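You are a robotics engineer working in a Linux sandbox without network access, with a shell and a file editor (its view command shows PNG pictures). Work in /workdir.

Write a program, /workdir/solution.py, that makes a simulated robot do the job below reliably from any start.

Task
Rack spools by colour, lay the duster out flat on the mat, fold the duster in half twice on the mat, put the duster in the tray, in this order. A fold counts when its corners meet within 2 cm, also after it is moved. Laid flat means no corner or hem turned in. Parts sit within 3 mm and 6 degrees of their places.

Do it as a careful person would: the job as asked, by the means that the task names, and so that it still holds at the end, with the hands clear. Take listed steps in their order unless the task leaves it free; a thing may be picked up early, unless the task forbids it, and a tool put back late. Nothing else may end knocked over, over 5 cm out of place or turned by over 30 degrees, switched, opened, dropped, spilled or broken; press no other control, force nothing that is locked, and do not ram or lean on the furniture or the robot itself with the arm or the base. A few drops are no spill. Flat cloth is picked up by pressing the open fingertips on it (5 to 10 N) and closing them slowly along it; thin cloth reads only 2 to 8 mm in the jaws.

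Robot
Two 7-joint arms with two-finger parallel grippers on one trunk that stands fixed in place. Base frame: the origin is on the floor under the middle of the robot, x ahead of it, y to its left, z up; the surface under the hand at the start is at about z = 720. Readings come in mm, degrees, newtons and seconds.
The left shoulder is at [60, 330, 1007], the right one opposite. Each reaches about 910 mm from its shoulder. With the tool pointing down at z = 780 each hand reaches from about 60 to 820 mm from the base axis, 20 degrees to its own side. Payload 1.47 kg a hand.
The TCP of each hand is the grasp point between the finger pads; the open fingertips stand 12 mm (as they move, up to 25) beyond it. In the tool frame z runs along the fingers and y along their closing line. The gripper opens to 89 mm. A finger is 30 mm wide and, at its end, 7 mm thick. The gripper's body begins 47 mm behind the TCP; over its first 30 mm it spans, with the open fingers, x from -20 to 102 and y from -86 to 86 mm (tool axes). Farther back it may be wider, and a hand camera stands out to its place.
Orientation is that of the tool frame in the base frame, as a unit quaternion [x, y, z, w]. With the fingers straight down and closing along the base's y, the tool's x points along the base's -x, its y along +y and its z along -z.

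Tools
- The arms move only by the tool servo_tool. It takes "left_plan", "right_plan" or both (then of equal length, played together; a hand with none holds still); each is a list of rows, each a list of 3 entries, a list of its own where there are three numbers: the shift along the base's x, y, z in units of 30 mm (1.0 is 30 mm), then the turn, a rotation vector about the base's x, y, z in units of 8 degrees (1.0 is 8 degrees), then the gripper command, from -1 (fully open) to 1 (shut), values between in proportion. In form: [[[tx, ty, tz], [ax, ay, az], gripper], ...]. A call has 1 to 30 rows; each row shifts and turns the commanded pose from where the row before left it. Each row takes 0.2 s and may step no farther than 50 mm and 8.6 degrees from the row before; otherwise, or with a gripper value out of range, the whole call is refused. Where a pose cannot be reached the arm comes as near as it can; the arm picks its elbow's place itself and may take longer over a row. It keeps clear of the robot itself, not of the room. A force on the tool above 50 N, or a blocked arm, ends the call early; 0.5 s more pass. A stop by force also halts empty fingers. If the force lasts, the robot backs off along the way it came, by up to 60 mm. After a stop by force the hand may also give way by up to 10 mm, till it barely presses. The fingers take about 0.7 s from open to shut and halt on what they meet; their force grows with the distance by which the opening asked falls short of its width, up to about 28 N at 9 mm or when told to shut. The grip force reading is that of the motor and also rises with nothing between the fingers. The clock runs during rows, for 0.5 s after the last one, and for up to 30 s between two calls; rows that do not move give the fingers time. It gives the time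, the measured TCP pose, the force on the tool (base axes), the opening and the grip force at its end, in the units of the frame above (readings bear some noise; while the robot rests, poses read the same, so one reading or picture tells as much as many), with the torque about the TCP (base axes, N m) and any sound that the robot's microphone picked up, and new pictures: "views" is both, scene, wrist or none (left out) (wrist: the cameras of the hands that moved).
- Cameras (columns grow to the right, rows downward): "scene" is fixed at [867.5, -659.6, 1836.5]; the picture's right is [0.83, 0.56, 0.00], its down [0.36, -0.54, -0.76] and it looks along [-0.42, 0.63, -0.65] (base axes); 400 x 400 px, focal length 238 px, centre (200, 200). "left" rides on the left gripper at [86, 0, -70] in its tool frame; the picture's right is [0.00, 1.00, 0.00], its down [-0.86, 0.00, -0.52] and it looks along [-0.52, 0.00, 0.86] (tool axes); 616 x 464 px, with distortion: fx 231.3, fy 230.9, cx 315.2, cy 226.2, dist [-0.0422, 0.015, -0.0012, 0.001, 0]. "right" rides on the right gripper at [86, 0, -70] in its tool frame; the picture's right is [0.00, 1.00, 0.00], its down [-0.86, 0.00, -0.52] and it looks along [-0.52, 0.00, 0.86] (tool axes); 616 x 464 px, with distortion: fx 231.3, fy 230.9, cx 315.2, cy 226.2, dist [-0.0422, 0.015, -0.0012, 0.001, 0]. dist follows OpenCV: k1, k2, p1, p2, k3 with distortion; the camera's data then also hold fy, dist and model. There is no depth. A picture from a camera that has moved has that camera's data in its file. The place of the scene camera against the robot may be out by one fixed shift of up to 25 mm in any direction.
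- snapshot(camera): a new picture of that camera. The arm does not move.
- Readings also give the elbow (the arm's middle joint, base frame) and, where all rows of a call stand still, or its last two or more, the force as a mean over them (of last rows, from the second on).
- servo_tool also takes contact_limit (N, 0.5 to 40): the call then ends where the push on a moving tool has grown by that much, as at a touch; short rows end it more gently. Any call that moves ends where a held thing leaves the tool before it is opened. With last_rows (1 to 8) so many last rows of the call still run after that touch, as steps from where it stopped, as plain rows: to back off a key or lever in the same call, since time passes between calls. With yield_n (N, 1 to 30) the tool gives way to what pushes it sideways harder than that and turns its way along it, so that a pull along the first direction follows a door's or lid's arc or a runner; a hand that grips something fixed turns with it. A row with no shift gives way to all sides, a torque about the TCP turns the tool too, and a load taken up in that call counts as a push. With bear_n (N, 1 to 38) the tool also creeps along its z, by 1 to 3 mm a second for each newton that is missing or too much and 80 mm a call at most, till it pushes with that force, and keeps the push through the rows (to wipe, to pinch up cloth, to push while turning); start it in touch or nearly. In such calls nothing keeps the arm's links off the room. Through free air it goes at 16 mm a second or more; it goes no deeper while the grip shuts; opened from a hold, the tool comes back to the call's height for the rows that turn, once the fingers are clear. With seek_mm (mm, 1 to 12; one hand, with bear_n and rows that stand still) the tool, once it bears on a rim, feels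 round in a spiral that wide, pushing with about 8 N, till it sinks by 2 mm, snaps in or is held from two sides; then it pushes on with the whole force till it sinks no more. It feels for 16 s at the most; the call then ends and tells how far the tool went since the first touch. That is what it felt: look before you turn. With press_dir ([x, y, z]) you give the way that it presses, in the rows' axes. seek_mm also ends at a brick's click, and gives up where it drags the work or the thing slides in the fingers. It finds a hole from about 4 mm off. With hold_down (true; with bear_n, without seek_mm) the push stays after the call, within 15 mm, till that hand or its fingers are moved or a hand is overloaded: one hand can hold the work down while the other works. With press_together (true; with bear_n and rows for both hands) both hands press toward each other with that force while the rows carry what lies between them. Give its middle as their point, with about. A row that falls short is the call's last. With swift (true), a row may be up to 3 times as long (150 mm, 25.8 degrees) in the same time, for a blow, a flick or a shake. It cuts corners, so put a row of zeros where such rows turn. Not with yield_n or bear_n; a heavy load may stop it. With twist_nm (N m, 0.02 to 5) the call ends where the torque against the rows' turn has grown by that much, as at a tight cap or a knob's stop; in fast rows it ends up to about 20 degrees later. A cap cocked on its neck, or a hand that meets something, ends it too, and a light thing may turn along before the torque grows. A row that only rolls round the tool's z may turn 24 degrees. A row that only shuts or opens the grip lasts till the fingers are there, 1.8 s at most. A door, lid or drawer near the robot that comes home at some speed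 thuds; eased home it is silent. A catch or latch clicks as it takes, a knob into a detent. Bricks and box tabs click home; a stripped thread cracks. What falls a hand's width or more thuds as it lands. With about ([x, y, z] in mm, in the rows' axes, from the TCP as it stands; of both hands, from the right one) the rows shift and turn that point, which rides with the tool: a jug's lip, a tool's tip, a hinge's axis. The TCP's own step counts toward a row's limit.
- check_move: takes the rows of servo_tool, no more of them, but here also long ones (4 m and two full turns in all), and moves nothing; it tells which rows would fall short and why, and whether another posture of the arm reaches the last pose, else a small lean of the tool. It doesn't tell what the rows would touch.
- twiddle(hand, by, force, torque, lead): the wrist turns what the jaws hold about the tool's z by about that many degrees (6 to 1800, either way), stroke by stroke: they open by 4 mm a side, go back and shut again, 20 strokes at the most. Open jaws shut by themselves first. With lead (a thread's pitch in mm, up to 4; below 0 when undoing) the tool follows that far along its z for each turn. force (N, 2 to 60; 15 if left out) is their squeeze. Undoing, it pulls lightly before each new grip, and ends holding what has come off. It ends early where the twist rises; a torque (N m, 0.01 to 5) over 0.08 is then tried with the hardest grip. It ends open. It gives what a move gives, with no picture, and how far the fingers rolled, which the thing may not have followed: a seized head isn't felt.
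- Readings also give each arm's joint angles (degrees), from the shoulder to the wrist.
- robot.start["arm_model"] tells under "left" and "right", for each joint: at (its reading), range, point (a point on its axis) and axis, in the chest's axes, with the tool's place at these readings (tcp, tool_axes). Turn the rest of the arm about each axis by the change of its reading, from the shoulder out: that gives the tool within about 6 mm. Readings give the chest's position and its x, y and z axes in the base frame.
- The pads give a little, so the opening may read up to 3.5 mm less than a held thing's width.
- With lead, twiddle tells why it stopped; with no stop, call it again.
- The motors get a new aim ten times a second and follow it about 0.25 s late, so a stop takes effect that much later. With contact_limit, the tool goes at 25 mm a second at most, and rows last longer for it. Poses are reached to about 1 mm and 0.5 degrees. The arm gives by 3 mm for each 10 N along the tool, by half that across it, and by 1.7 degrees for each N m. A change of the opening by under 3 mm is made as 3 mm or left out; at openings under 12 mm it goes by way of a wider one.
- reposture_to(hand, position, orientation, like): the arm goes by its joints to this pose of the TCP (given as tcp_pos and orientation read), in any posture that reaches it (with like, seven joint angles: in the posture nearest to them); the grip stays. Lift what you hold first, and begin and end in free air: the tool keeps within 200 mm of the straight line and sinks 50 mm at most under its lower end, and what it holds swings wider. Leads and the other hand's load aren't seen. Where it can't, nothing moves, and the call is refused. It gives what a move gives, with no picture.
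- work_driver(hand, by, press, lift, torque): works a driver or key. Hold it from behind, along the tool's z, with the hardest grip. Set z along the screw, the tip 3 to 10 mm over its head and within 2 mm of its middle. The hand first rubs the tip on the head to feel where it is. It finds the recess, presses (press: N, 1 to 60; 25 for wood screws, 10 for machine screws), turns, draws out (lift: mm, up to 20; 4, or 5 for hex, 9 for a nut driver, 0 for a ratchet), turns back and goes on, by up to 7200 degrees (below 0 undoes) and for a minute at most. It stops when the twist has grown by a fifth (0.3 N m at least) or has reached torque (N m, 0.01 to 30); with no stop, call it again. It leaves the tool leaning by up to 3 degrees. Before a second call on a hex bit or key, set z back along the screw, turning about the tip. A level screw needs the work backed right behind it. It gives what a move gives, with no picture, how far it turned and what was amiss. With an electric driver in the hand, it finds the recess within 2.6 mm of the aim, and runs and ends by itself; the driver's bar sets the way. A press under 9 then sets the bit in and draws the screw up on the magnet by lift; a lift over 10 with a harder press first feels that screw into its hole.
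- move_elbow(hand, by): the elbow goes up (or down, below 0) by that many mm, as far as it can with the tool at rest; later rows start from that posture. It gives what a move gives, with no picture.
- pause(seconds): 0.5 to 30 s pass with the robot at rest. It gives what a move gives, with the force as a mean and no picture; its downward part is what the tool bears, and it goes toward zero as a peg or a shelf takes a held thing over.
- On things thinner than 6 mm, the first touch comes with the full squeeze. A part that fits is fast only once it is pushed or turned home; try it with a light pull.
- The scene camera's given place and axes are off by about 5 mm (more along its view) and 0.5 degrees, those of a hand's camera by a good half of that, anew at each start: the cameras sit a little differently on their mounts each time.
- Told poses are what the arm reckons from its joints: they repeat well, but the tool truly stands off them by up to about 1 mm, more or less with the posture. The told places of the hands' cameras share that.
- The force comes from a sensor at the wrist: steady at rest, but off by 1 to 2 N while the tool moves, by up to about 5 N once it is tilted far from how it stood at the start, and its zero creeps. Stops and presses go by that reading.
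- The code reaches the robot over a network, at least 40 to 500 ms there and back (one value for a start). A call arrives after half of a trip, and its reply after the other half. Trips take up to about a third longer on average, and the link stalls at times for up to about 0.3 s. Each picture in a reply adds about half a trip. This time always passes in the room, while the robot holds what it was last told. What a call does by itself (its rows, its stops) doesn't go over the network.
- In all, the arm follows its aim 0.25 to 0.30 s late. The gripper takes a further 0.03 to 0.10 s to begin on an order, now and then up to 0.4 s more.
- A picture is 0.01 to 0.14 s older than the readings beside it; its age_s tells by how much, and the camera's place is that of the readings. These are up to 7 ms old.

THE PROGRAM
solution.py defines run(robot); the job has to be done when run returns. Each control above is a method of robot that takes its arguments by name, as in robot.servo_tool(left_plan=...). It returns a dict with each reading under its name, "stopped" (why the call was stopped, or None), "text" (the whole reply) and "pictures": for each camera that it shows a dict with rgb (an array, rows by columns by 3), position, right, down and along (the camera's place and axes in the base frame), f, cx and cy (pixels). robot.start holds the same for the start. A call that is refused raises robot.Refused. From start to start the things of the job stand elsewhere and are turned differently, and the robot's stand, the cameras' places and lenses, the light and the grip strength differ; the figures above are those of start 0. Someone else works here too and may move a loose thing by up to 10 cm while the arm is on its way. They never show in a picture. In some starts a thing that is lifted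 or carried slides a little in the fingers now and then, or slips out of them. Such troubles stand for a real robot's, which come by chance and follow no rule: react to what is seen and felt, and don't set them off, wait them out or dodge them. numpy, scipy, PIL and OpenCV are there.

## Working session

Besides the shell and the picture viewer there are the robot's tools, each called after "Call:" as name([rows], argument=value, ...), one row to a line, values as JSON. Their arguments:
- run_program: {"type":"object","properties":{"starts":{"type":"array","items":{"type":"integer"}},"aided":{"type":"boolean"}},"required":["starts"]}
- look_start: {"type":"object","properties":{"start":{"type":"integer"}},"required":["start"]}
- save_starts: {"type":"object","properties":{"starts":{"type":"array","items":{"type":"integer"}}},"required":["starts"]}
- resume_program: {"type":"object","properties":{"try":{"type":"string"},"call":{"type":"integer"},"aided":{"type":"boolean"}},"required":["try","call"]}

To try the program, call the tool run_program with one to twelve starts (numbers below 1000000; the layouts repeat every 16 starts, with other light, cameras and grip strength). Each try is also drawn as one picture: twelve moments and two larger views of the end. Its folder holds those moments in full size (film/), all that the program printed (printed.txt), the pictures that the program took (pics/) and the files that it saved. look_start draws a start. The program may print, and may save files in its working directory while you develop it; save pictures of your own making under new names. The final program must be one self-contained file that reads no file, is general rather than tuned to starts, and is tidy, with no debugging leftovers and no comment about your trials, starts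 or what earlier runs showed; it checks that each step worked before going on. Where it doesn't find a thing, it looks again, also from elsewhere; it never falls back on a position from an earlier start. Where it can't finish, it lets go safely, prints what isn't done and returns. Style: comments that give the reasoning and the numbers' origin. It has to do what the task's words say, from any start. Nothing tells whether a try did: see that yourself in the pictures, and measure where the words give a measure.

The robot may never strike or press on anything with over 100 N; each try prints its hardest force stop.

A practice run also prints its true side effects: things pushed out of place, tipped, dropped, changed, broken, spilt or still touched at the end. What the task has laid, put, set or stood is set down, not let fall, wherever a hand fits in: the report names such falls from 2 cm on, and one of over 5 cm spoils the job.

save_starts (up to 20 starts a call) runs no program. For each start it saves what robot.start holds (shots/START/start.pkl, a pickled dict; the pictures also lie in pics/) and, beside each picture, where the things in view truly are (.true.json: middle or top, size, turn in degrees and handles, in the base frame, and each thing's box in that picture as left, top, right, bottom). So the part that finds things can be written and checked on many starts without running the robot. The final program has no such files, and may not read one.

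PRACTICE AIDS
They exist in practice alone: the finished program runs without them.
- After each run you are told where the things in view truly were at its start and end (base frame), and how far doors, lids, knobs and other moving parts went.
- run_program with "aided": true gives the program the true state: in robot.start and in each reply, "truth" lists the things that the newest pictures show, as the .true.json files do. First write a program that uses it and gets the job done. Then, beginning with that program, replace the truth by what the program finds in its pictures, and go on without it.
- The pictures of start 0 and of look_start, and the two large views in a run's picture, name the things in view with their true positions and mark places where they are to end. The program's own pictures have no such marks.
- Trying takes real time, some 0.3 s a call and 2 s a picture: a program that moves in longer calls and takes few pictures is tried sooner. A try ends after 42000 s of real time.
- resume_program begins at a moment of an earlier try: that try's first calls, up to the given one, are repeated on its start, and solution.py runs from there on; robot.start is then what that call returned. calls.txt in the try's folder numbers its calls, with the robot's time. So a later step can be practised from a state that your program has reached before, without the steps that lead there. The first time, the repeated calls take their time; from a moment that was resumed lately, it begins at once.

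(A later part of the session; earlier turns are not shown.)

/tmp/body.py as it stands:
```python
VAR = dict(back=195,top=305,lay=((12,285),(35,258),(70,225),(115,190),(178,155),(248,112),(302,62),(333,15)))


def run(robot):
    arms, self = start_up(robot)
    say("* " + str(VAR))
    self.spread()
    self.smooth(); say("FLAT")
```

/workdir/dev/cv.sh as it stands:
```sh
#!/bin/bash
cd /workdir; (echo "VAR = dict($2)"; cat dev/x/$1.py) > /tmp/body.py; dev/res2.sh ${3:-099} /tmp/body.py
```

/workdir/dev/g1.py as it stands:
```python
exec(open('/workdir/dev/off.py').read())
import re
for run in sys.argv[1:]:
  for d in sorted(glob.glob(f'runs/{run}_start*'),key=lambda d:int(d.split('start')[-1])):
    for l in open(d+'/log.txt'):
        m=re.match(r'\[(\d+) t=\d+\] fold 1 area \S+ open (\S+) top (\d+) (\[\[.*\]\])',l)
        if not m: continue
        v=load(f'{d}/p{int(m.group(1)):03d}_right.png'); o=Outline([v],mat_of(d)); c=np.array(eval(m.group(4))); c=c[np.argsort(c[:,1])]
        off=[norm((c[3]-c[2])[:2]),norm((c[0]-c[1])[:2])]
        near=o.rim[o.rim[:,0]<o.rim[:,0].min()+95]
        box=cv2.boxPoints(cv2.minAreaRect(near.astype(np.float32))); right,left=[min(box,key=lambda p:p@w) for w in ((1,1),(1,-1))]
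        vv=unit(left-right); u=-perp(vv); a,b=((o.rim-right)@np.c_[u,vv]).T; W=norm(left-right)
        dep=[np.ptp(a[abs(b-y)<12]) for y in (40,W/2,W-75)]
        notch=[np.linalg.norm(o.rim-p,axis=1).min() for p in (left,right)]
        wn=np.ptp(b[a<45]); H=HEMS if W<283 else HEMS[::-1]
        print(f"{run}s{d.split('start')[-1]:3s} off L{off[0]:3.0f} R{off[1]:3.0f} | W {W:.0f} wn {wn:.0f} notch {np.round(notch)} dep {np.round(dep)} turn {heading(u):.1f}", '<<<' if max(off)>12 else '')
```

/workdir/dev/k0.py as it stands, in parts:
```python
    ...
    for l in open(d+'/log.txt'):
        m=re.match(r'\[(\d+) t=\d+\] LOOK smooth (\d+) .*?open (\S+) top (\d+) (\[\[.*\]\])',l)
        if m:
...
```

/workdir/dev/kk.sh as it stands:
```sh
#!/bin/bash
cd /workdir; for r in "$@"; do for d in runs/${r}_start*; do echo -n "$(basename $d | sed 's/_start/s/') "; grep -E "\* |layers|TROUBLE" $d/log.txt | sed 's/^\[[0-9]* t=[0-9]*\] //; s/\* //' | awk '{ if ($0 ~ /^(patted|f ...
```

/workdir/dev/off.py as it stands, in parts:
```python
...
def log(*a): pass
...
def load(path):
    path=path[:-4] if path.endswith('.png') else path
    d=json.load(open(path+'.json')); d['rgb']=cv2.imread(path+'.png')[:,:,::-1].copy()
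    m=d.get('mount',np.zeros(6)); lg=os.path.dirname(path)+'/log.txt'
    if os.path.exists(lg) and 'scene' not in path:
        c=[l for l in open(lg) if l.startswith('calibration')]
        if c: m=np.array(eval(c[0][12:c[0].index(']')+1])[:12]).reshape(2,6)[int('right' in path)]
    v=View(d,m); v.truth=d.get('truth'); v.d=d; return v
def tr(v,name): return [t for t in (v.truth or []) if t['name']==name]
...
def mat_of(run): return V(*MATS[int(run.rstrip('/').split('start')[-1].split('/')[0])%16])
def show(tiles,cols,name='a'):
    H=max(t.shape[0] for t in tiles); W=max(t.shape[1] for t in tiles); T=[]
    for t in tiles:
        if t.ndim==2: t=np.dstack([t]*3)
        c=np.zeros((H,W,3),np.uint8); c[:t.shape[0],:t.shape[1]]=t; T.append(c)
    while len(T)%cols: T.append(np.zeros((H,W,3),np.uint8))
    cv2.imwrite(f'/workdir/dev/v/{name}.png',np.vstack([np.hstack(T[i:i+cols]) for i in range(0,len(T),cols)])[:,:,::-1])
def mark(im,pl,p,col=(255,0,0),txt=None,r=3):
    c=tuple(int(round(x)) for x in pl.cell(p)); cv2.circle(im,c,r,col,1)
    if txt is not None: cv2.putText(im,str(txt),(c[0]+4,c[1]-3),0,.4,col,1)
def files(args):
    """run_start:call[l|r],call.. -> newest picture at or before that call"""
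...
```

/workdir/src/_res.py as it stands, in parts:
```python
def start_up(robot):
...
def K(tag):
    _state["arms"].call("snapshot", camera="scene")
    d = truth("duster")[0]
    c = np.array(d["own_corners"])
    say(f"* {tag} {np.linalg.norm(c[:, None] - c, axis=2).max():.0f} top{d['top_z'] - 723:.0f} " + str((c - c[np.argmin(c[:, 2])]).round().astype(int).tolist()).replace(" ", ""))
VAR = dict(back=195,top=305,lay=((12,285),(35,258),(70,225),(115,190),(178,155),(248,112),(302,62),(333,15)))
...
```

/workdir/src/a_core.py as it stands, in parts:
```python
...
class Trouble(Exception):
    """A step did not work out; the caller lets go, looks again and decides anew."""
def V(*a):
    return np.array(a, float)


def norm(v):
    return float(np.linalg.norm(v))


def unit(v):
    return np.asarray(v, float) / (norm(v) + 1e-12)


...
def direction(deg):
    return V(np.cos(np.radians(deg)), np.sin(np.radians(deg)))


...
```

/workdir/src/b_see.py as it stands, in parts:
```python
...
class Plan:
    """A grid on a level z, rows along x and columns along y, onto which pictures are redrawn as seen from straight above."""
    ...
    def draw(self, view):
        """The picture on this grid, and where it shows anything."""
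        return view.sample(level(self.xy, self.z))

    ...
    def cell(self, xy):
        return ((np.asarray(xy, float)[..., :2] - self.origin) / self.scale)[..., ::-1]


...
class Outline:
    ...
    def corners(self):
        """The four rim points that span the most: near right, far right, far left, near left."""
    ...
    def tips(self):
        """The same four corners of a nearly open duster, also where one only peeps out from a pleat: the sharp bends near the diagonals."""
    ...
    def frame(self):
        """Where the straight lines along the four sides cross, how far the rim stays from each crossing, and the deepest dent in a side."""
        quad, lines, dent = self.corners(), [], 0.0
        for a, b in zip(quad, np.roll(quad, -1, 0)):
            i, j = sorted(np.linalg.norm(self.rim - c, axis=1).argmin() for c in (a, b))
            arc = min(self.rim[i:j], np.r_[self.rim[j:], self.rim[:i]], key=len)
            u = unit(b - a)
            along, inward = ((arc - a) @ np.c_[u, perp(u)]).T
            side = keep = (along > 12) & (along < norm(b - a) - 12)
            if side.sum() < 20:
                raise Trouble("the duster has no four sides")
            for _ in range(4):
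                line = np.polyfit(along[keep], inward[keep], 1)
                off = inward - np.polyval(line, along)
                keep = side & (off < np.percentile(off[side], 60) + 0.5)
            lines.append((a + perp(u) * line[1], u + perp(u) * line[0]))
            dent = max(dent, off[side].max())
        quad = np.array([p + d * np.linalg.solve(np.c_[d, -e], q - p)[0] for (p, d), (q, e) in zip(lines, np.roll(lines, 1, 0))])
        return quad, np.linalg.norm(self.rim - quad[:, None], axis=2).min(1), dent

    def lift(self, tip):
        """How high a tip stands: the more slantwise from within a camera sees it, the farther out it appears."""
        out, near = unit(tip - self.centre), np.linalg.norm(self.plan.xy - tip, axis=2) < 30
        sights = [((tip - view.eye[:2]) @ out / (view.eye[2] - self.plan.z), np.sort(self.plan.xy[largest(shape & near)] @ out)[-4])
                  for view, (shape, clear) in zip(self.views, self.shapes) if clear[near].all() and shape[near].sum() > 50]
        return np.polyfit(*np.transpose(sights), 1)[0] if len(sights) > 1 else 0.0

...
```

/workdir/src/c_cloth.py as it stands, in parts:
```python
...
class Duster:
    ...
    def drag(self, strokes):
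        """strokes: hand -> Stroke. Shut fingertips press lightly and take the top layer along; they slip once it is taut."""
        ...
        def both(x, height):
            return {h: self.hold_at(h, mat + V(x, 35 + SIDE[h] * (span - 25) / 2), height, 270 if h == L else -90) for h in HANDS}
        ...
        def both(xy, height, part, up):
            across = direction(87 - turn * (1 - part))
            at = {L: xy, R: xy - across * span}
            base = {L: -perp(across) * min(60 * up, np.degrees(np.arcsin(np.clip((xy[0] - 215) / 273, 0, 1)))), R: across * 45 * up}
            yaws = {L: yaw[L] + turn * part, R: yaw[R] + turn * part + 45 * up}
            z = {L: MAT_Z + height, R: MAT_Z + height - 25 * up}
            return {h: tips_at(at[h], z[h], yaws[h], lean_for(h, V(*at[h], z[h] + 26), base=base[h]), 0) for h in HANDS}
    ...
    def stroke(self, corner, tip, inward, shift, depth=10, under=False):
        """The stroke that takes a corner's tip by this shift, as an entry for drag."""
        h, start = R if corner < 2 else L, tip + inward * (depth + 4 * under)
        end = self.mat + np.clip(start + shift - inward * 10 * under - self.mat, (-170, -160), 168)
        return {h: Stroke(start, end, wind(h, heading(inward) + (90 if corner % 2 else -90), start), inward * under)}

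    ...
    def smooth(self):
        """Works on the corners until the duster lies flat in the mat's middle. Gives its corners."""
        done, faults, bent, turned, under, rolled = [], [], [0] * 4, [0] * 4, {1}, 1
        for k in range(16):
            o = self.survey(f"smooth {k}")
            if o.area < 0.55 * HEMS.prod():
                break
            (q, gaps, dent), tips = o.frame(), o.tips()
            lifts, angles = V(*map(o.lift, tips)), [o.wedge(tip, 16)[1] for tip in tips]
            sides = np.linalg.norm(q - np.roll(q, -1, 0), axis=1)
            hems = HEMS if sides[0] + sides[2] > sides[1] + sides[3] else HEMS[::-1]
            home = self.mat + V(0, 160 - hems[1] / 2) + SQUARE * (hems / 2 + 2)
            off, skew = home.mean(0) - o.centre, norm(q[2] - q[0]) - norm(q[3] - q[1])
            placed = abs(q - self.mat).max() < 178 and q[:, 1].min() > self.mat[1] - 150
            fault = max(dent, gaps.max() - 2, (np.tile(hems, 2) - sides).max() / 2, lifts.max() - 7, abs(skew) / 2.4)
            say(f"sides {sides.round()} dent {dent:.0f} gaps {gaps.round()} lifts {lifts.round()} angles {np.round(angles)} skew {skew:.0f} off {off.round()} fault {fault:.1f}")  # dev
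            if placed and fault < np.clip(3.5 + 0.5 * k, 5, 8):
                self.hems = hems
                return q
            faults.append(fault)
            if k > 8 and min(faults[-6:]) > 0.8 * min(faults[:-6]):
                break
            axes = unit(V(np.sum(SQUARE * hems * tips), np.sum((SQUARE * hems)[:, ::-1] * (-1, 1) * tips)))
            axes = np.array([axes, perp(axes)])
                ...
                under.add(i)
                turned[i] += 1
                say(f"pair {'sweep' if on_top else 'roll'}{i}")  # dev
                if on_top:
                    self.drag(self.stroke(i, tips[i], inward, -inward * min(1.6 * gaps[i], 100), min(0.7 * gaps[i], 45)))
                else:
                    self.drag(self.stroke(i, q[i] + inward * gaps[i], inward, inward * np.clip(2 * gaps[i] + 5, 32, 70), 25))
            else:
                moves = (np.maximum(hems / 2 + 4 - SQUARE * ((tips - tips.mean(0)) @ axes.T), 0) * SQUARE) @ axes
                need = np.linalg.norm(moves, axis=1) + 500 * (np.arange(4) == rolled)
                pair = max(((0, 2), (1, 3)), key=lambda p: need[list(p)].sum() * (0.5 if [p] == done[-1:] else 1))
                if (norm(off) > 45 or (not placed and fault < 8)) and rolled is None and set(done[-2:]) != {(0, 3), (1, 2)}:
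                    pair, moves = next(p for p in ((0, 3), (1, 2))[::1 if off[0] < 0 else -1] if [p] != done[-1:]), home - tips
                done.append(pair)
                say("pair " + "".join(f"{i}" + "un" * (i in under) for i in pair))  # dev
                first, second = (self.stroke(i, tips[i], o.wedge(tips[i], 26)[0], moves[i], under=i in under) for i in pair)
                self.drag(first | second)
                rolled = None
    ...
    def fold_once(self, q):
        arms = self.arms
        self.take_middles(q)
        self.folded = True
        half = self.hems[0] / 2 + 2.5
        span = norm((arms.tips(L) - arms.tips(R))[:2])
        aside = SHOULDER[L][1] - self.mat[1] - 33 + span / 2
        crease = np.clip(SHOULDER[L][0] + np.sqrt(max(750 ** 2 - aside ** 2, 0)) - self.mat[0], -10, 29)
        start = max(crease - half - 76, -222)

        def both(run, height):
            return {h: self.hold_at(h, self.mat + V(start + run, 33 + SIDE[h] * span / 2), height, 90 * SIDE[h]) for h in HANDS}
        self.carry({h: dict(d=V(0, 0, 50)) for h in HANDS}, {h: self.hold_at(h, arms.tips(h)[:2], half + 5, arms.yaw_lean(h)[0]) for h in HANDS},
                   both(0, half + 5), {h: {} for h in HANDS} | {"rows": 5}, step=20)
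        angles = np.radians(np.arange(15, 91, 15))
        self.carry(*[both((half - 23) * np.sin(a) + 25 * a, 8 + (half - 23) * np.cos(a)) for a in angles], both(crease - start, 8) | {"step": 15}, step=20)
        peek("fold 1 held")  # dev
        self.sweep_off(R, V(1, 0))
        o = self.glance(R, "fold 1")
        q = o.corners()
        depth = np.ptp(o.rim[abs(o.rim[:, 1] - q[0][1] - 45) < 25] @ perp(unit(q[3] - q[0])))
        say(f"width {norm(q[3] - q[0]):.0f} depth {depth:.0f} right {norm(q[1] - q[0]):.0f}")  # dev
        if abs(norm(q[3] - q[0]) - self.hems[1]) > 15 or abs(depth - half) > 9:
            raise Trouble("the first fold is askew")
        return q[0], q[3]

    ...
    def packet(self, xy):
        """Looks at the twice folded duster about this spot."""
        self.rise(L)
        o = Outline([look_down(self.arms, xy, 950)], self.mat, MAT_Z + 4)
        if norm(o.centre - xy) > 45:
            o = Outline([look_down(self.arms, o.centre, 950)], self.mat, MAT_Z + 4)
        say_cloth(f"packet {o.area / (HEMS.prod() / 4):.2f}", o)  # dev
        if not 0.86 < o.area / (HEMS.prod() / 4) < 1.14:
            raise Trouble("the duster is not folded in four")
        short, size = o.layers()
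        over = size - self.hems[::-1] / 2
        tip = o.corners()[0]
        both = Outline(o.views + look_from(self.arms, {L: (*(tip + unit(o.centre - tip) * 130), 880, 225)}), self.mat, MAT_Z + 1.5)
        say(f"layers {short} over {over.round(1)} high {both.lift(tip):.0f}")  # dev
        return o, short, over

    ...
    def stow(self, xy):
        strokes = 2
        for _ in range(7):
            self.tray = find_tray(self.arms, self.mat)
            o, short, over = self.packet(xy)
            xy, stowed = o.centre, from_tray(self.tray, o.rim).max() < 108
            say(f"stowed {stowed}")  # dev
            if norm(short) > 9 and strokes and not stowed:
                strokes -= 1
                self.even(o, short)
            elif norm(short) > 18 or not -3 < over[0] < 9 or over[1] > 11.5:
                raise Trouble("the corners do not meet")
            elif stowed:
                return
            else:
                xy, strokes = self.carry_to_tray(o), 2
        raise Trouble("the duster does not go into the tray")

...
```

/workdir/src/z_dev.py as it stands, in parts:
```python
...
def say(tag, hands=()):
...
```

```bash
cd /workdir; ls runs/119_start80 | head -5 | tr '\n' ' '; ls runs/122_start92 | head -5| tr '\n' ' '; df -h . | tail -1; sed -i "s|        v=load(f'{d}/p|        if not os.path.exists(f'{d}/p{int(m.group(1)):03d}_right.json'): continue\n        v=load(f'{d}/p|" dev/g1.py; python3 dev/g1.py 119 122 127
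```

```text
calls.txt film film.png log.txt p002_left.json calls.txt film film.png log.txt p002_left.json /dev/vda        252G   13G   69G  16% /
119s81  off L  5 R 11 | W 276 wn 276 notch [4. 3.] dep [149. 151. 147.] turn -0.0 
119s82  off L 11 R  8 | W 280 wn 280 notch [4. 8.] dep [152. 154. 152.] turn -0.0 
119s84  off L  8 R  5 | W 280 wn 280 notch [6. 4.] dep [151. 152. 150.] turn -0.0 
119s85  off L 20 R 31 | W 292 wn 292 notch [ 9. 21.] dep [153. 150. 149.] turn -0.0 <<<
119s85  off L 13 R 14 | W 277 wn 277 notch [ 3. 10.] dep [151. 153. 151.] turn -0.0 <<<
119s86  off L 10 R 21 | W 275 wn 275 notch [6. 6.] dep [147. 150. 148.] turn -0.0 <<<
119s87  off L 11 R  9 | W 282 wn 282 notch [ 8. 17.] dep [147. 148. 147.] turn -0.0 
119s88  off L  3 R  7 | W 275 wn 275 notch [4. 3.] dep [150. 150. 148.] turn -0.0 
119s89  off L 17 R 16 | W 287 wn 286 notch [12. 19.] dep [144. 153. 150.] turn -0.0 <<<
119s90  off L  6 R 11 | W 279 wn 279 notch [6. 4.] dep [153. 151. 148.] turn -0.0 
119s91  off L  5 R 26 | W 278 wn 278 notch [6. 4.] dep [151. 152. 151.] turn -0.0 <<<
122s92  off L  1 R  5 | W 280 wn 280 notch [5. 3.] dep [150. 150. 149.] turn -0.0 
122s95  off L  3 R  5 | W 281 wn 280 notch [5. 3.] dep [152. 151. 148.] turn -0.0 
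122s96  off L  1 R  7 | W 280 wn 280 notch [5. 4.] dep [152. 148. 150.] turn -0.0 
122s97  off L  4 R  5 | W 279 wn 279 notch [6. 4.] dep [149. 148. 149.] turn -0.0 
122s98  off L  1 R  2 | W 279 wn 279 notch [6. 5.] dep [153. 150. 150.] turn -0.0 
122s99  off L  3 R  1 | W 297 wn 297 notch [5. 5.] dep [138. 139. 139.] turn -0.0 
122s100 off L 16 R 25 | W 286 wn 286 notch [ 4. 15.] dep [160. 148. 151.] turn -0.0 <<<
122s101 off L  1 R  2 | W 281 wn 281 notch [4. 2.] dep [152. 152. 151.] turn -0.0 
122s103 off L  3 R  3 | W 277 wn 277 notch [4. 3.] dep [148. 148. 150.] turn -0.0 
127s104 off L  2 R  2 | W 277 wn 277 notch [5. 5.] dep [151. 149. 150.] turn -0.0 
127s105 off L 11 R 12 | W 286 wn 286 notch [ 4. 24.] dep [141. 150. 153.] turn -0.0 
127s105 off L 28 R 12 | W 289 wn 289 notch [21.  7.] dep [149. 150. 140.] turn -0.0 <<<
127s107 off L  1 R  5 | W 278 wn 278 notch [8. 4.] dep [148. 148. 149.] turn -0.0 
127s108 off L  9 R  0 | W 278 wn 278 notch [6. 3.] dep [150. 150. 151.] turn -0.0 
127s109 off L  1 R  4 | W 278 wn 278 notch [6. 5.] dep [149. 151. 151.] turn -0.0 
127s110 off L  3 R  3 | W 280 wn 280 notch [6. 3.] dep [148. 149. 150.] turn -0.0 
127s112 off L  1 R  2 | W 299 wn 299 notch [5. 5.] dep [140. 137. 138.] turn -0.0 
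127s113 off L  4 R  1 | W 278 wn 278 notch [4. 5.] dep [150. 149. 149.] turn -0.0 
127s114 off L  0 R  4 | W 279 wn 279 notch [5. 4.] dep [150. 150. 148.] turn -0.0 
127s118 off L  4 R  4 | W 282 wn 282 notch [6. 2.] dep [147. 149. 147.] turn -0.0 
```

```bash
cd /workdir; python3 - <<'E'
p='src/c_cloth.py'; s=open(p).read()
a=s.index("        depth = np.ptp(o.rim[abs(o.rim[:, 1] - q[0][1] - 45)"); b=s.index('            raise Trouble("the first fold is askew")')
s=s[:a]+'''        near = o.rim[o.rim[:, 0] < o.rim[:, 0].min() + 95]
        (edge, right), left = near.min(0), near[:, 1].max()
        notch = max(np.linalg.norm(near - (edge, y), axis=1).min() for y in (right, left))
        depth = np.ptp(o.rim[abs(o.rim[:, 1] - right - 45) < 15, 0])
        say(f"width {left - right:.0f} depth {depth:.0f} right {notch:.0f}")  # dev
        if notch > 12 or abs(left - right - 6 - self.hems[1]) > 9 or abs(depth - 2 - half) > 8:
'''+s[b:]
s=s.replace("""high {both.lift(tip):.0f}")  # dev
        return o, short, over""","""high {both.lift(tip):.0f}")  # dev
        return o, short, over, both.lift(tip)""")
s=s.replace("o, short, over = self.packet(xy)","o, short, over, high = self.packet(xy)")
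s=s.replace("elif norm(short) > 18 or not","elif norm([*short, high]) > 18 or not")
s=s.replace("(q, gaps, dent), tips = o.frame(), o.tips()","(q, gaps, dents), tips = o.frame(), o.tips()")
s=s.replace("fault = max(dent, gaps.max() - 2, (np.tile(hems, 2) - sides).max() / 2,","lack = np.tile(hems, 2) - sides\n            fault = max(dents.max(), gaps.max() - 2, lack.max() / 2,")
s=s.replace("dent {dent:.0f}","dent {dents.round()}")
s=s.replace("""            else:
                moves = (np.maximum""","""            elif lack.max() > 22 and k > 1 and gaps.max() < 25 and hem_rolls < 6 and (rolled is None or hem_rolls % 2):
                side = lack.argmax()
                rolled, other = (side, (side + 1) % 4)[::1 if dents[side - 1] > dents[(side + 1) % 4] else -1]
                inward = unit(q[other] - q[rolled])
                hem_rolls += 1
                say(f"pair hem{rolled}")  # dev
                along = unit(q[(2 * rolled - other) % 4] - q[rolled])
                self.drag(self.stroke(rolled, tips[rolled] + along * VAR.get("along", 22), inward, inward * min(lack.max(), 50), VAR.get("depth", 13)))
            else:
                moves = (np.maximum""")
s=s.replace("done, faults, bent, turned, under, rolled = [], [], [0] * 4, [0] * 4, {1}, 1","done, faults, bent, turned, under, rolled, hem_rolls = [], [], [0] * 4, [0] * 4, {1}, VAR.get('rolled', 1), 0")
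s=s.replace("and k > 1 and","and k >= VAR.get('k', 2) and")
open(p,'w').write(s)
p='src/b_see.py'; s=open(p).read()
s=s.replace("quad, lines, dent = self.corners(), [], 0.0","quad, lines, dents = self.corners(), [], []").replace("dent = max(dent, off[side].max())","dents.append(off[side].max())").replace("axis=2).min(1), dent\n","axis=2).min(1), V(*dents)\n").replace("and the deepest dent in a side.","and the deepest dent in each side.")
open(p,'w').write(s)
E
grep -n "dent" dev/sm.py | cut -c1-200; cat > dev/x/h1.py <<'E'


def run(robot):
    arms, self = start_up(robot)
    say("* " + str(VAR))
    with suppress(Trouble):
        self.smooth(); say("FLAT")
E
sed -i 's/for k in range(16):\n            o = self.survey/XX/' src/c_cloth.py; python3 - <<'E'
p='/workdir/src/c_cloth.py'; s=open(p).read()
s=s.replace("for k in range(16):\n            o = self.survey","for k in range(VAR.get('rounds', 16)):\n            o = self.survey")
open(p,'w').write(s)
E
dev/cv.sh h1 "rolled=None,k=0,rounds=7" 127
```

```text
built
```

Call:
resume_program(try="127_start111", call=86, aided=true)

```text
start 111: the program ran to its end; ended at 398 s after 58 calls; force stops 0; side effects: none; picture: runs/135_start111/film.png
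truly, at the start (base frame, mm): spool middle [458.0, -488.0, 746.0], turned 79.0 degrees; spool middle [419.0, -404.0, 746.0], turned 165.0 degrees; spool middle [568.0, -450.0, 746.0], turned -171.0 degrees; spool middle [492.0, -329.0, 746.0], turned 93.0 degrees; spool middle [341.0, -398.0, 746.0], turned 22.0 degrees; spool middle [645.0, -333.0, 746.0], turned 13.0 degrees; duster middle [389.0, 299.0, 732.0], its own corners [[390.0, 417.0, 721.0], [367.0, 319.0, 721.0], [354.0, 245.0, 726.0], [460.0, 329.0, 721.0]], 36% lying open; mat top [500.0, -25.0, 723.0], turned -90.0 degrees; duster tray top [630.0, 300.0, 724.0], turned -90.0 degrees; tray middle [630.0, 300.0, 731.0], turned -90.0 degrees; blue shorts middle [504.0, -798.0, 740.0], its own corners (two of the hem, then the upper outer ends) [[566.0, -874.0, 751.0], [466.0, -805.0, 721.0], [569.0, -786.0, 722.0], [542.0, -893.0, 730.0]], the middle of its top edge [614.0, -854.0, 723.0], 25% lying open
truly, at the end (base frame, mm): spool middle [458.0, -488.0, 746.0], turned 79.0 degrees; spool middle [419.0, -404.0, 746.0], turned 165.0 degrees; spool middle [568.0, -450.0, 746.0], turned -171.0 degrees; spool middle [492.0, -329.0, 746.0], turned 93.0 degrees; spool middle [341.0, -398.0, 746.0], turned 22.0 degrees; spool middle [645.0, -333.0, 746.0], turned 13.0 degrees; duster middle [481.0, -10.0, 725.0], its own corners [[597.0, 140.0, 724.0], [323.0, 83.0, 724.0], [351.0, -146.0, 724.0], [648.0, -131.0, 726.0]], 93% lying open; mat top [500.0, -25.0, 723.0], turned -90.0 degrees; duster tray top [630.0, 300.0, 724.0], turned -90.0 degrees; spool rack middle [505.0, -255.0, 749.0], turned -90.0 degrees; tray middle [630.0, 300.0, 731.0], turned -90.0 degrees
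```

Call:
resume_program(try="127_start110", call=142, aided=true)

```text
start 110: the program ran to its end; ended at 518 s after 59 calls; force stops 0; side effects: none; picture: runs/136_start110/film.png
truly, at the start (base frame, mm): spool middle [627.0, -548.0, 746.0], turned 79.0 degrees; spool middle [446.0, -415.0, 746.0], turned 162.0 degrees; spool middle [702.0, -487.0, 746.0], turned 165.0 degrees; spool middle [541.0, -431.0, 746.0], turned -19.0 degrees; spool middle [522.0, -529.0, 746.0], turned -68.0 degrees; spool middle [669.0, -396.0, 746.0], turned 56.0 degrees; duster middle [467.0, 296.0, 738.0], its own corners [[511.0, 394.0, 721.0], [449.0, 295.0, 721.0], [495.0, 272.0, 721.0], [494.0, 350.0, 722.0]], 27% lying open; mat top [600.0, -75.0, 723.0], turned -90.0 degrees; duster tray top [730.0, 250.0, 724.0], turned -90.0 degrees; spool rack middle [605.0, -305.0, 749.0], turned -90.0 degrees
truly, at the end (base frame, mm): spool middle [627.0, -548.0, 746.0], turned 79.0 degrees; spool middle [446.0, -415.0, 746.0], turned 162.0 degrees; spool middle [702.0, -487.0, 746.0], turned 165.0 degrees; spool middle [541.0, -431.0, 746.0], turned -19.0 degrees; spool middle [522.0, -529.0, 746.0], turned -68.0 degrees; spool middle [669.0, -396.0, 746.0], turned 56.0 degrees; duster middle [608.0, -16.0, 728.0], its own corners [[777.0, 90.0, 732.0], [485.0, 95.0, 730.0], [454.0, -17.0, 725.0], [695.0, -169.0, 724.0]], 72% lying open; mat top [600.0, -75.0, 723.0], turned -90.0 degrees; duster tray top [730.0, 250.0, 724.0], turned -90.0 degrees; spool rack middle [605.0, -305.0, 749.0], turned -90.0 degrees; tray middle [730.0, 250.0, 731.0], turned -90.0 degrees
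```

```bash
cd /workdir; for d in runs/13[56]_*; do grep -E "LOOK|pair|FLAT|sides" $d/log.txt | sed 's/ t=[0-9]*//; s/LOOK smooth//; s/angles.*skew/skew/; s/off.*fault/f/' | cut -c1-130; done
```

```text
[4]  0 area 70.0 open 0.88 top 740 [[640,157,724],[383,111,724],[328,-83,724],[623,-113,726]]
[4] sides [293. 266. 295. 216.] dent [ 1.  2. 10.  1.] gaps [1. 1. 2. 6.] lifts [-0.  2. -2.  6.] skew 20 f 28.7
[4] pair hem3
[12]  1 area 66.7 open 0.85 top 744 [[625,163,724],[377,108,724],[328,-83,724],[622,-112,726]]
[12] sides [297. 270. 290. 193.] dent [1. 4. 7. 3.] gaps [1. 4. 5. 5.] lifts [ 0.  2. -1.  6.] skew 25 f 40.1
[12] pair hem3
[20]  2 area 62.6 open 0.8 top 749 [[609,163,724],[361,88,724],[328,-83,724],[623,-111,726]]
[20] sides [296. 282. 300. 161.] dent [ 1. 13. 15.  9.] gaps [ 1.  4. 19.  7.] lifts [-1.  1. -1.  6.] skew 44 f 56.1
[20] pair 1un3
[28]  3 area 72.6 open 0.92 top 741 [[617,149,724],[353,101,724],[343,-123,724],[638,-125,725]]
[28] sides [294. 281. 281. 229.] dent [ 2.  2. 11.  3.] gaps [1. 6. 5. 9.] lifts [-0.  0. -0. 16.] skew 4 f 22.1
[28] pair hem3
[36]  4 area 71.2 open 0.9 top 740 [[616,150,724],[347,96,724],[343,-123,724],[638,-124,726]]
[36] sides [292. 280. 290. 217.] dent [2. 2. 7. 8.] gaps [ 1.  6.  5. 12.] lifts [-1.  0. -0.  7.] skew 5 f 28.1
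[36] pair hem3
[44]  5 area 68.5 open 0.87 top 747 [[612,150,724],[340,58,736],[343,-123,724],[638,-124,726]]
[44] sides [293. 287. 294. 191.] dent [1. 5. 6. 8.] gaps [ 0.  6. 12. 10.] lifts [-1.  1. -0.  3.] skew 27 f 40.8
[44] pair 1un3
[52]  6 area 73.2 open 0.93 top 743 [[597,140,724],[323,83,726],[351,-146,724],[648,-131,726]]
[52] sides [291. 277. 281. 241.] dent [ 2.  1. 16. 12.] gaps [ 0.  5.  1. 15.] lifts [-0.  0.  0. -0.] skew -33 f 16.0
[52] pair hem3
[4]  0 area 73.6 open 0.93 top 742 [[778,84,733],[485,95,730],[504,-94,724],[771,-189,724]]
[4] sides [303. 289. 289. 219.] dent [13.  1.  2.  2.] gaps [ 5. 20.  2.  0.] lifts [ 6. -0.  6.  5.] skew -53 f 27.1
[4] pair roll1
[12]  1 area 70.0 open 0.89 top 743 [[778,84,733],[485,95,730],[504,-94,724],[743,-159,724]]
[12] sides [301. 292. 289. 218.] dent [37. 21.  2.  2.] gaps [ 4. 53.  1.  1.] lifts [11. 15.  5.  5.] skew -53 f 50.8
[12] pair 1un3
[20]  2 area 74.1 open 0.94 top 742 [[780,81,732],[485,97,730],[504,-93,724],[766,-196,724]]
[20] sides [301. 297. 292. 217.] dent [19.  1.  1.  3.] gaps [ 4. 24.  0.  1.] lifts [6. 0. 5. 5.] skew -59 f 27.8
[20] pair hem0
[29]  3 area 69.5 open 0.89 top 749 [[780,80,731],[485,95,730],[509,-89,724],[750,-194,724]]
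[29] sides [287. 287. 294. 211.] dent [13.  6.  1. 17.] gaps [19. 17.  1.  1.] lifts [18. -1.  4.  5.] skew -46 f 30.8
[29] pair hem0
[37]  4 area 66.8 open 0.85 top 744 [[780,80,732],[485,95,730],[496,-73,724],[742,-193,724]]
[37] sides [289. 292. 295. 192.] dent [16. 10.  1.  1.] gaps [13. 25.  2.  3.] lifts [ 8. -0.  4.  6.] skew -64 f 40.5
[37] pair 02
[45]  5 area 64.1 open 0.81 top 742 [[777,90,733],[485,96,730],[477,-95,724],[709,-174,724]]
[45] sides [256. 264. 283. 222.] dent [ 4.  3.  2. 14.] gaps [17.  0.  2.  3.] lifts [ 6. -0.  5.  4.] skew 44 f 25.7
[45] pair hem0
[53]  6 area 61.9 open 0.79 top 749 [[777,90,733],[485,96,730],[446,-62,724],[708,-173,724]]
[53] sides [268. 272. 280. 197.] dent [20.  2.  2. 13.] gaps [24.  6.  2.  3.] lifts [ 1. -0.  5.  4.] skew 33 f 37.9
[53] pair hem0
```

```bash
cd /workdir; python3 - <<'E'
p='src/c_cloth.py'; s=open(p).read()
a=s.index("            elif lack.max() > 22 and k >="); b=s.index("            else:\n                moves = (np.maximum")
s=s[:a]+s[b:]
s=s.replace("done, faults, bent, turned, under, rolled, hem_rolls = [], [], [0] * 4, [0] * 4, {1}, VAR.get('rolled', 1), 0","done, faults, bent, turned, under, rolled = [], [], [0] * 4, [0] * 4, {1}, 1").replace("range(VAR.get('rounds', 16))","range(16)")
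open(p,'w').write(s)
E
grep -c VAR src/c_cloth.py
cat > dev/lp.py <<'E'
exec(open('/workdir/dev/off.py').read())
import re
# lp.py RUNS: the left tip pinch: spot against the true corner, and the tip against the hand when hanging
T=[]
for run in sys.argv[1:]:
  for d in sorted(glob.glob(f'runs/{run}_start*'),key=lambda d:int(d.split('start')[-1])):
    cur=None
    for l in open(d+'/log.txt'):
        m=re.match(r'\[(\d+) t=\d+\] pinch (w4\d) \| l\w* \[(-?\d+), (-?\d+), \d+\] y(-?\d+) l(-?\d+),(-?\d+).* g(\S+)',l)
        if m and ' r' not in l.split('|',1)[1][5:]:
            f=files([f"{run}s{d.split('start')[-1]}:{m.group(1)}l"])[0]; v=load(f); c=np.array(tr(v,'duster')[0]['own_corners'])
            yaw=float(m.group(5)); p=V(float(m.group(3)),float(m.group(4)))+26*np.sin(np.radians(V(float(m.group(6)),float(m.group(7)))))
            k=np.linalg.norm(c[:,:2]-p,axis=1).argmin(); e=p-c[k,:2]
            cur=f"{run}s{d.split('start')[-1]}@{m.group(1)} {m.group(2)} c{k} in {e@direction(yaw):.0f} side {e@direction(yaw+90):+.0f} g{m.group(8)}"
            pl=Plan(p,55,722,.5); im=pl.draw(v)[0]; mark(im,pl,c[k],txt=k)
            for s in (1,-1): cv2.line(im,*[tuple(pl.cell(p+direction(yaw+90)*20*s+direction(yaw)*a).round().astype(int).tolist()) for a in (-15,15)],(0,0,255),1)
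        m=re.match(r'\[(\d+) t=\d+\] (hanging|laid) open (\S+) top (\d+) (\[\[.*\]\])',l)
        if m and cur:
            c=np.array(eval(m.group(5)))
            if m.group(2)=='hanging': hang=c
            else:
                u=c[:,:2]-c[:,:2].mean(0); nl=int(np.argmax(u@(-1,1))); fl=int(np.argmax(u@(1,1)))
                print(cur,'tip',hang[fl]-V(510,mat_of(d)[1]+146,1043),'NLz',hang[nl][2],c[nl][2]-723,'open',m.group(3)); cv2.putText(im,cur[4:12]+f' {hang[fl][0]-510}',(3,12),0,.45,(255,255,255),1); T.append(im); cur=None
show(T,8)
E
python3 dev/lp.py 127
```

```text
0
127s104@23 w40 c0 in 23 side -0 g2.3 tip [-16.  15.  38.] NLz 796 1 open 0.89
127s105@21 w40 c0 in 22 side +1 g2.0 tip [11. 20. 28.] NLz 780 10 open 0.92
127s105@127 w40 c1 in 71 side +39 g2.4 tip [-19.  12.  34.] NLz 810 1 open 0.81
127s106@26 w45 c0 in 27 side +2 g2.3 tip [-19.  12.  33.] NLz 802 8 open 0.72
127s106@182 w40 c0 in 11 side +4 g6.1 tip [-16.  -3.  13.] NLz 787 1 open 0.86
127s107@21 w40 c0 in 21 side -1 g2.1 tip [-10.  20.  31.] NLz 800 1 open 0.9
127s108@22 w40 c0 in 23 side +0 g2.6 tip [-11.  16.  33.] NLz 802 1 open 0.88
127s109@23 w40 c0 in 21 side -1 g2.0 tip [11. 18. 28.] NLz 799 1 open 0.91
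127s110@27 w45 c0 in 27 side +1 g2.9 tip [-19.   8.  33.] NLz 804 7 open 0.77
127s110@171 w40 c0 in 14 side -0 g2.4 tip [-21.   2.  18.] NLz 789 7 open 0.87
127s111@22 w40 c0 in 21 side +1 g2.0 tip [ 9. 16. 24.] NLz 777 1 open 0.83
127s111@161 w45 c0 in 27 side +3 g2.4 tip [-12.  20.  34.] NLz 808 15 open 0.89
127s112@22 w40 c2 in 23 side +1 g2.0 tip [ 22.  -4. -13.] NLz 806 -2 open 0.8
127s113@22 w40 c0 in 20 side +2 g2.5 tip [-16.   7.  25.] NLz 782 1 open 0.91
127s114@21 w40 c0 in 22 side +1 g2.0 tip [-4. 15. 33.] NLz 790 3 open 0.94
127s118@21 w40 c0 in 21 side -1 g2.0 tip [-14.  17.  32.] NLz 799 1 open 0.87
```

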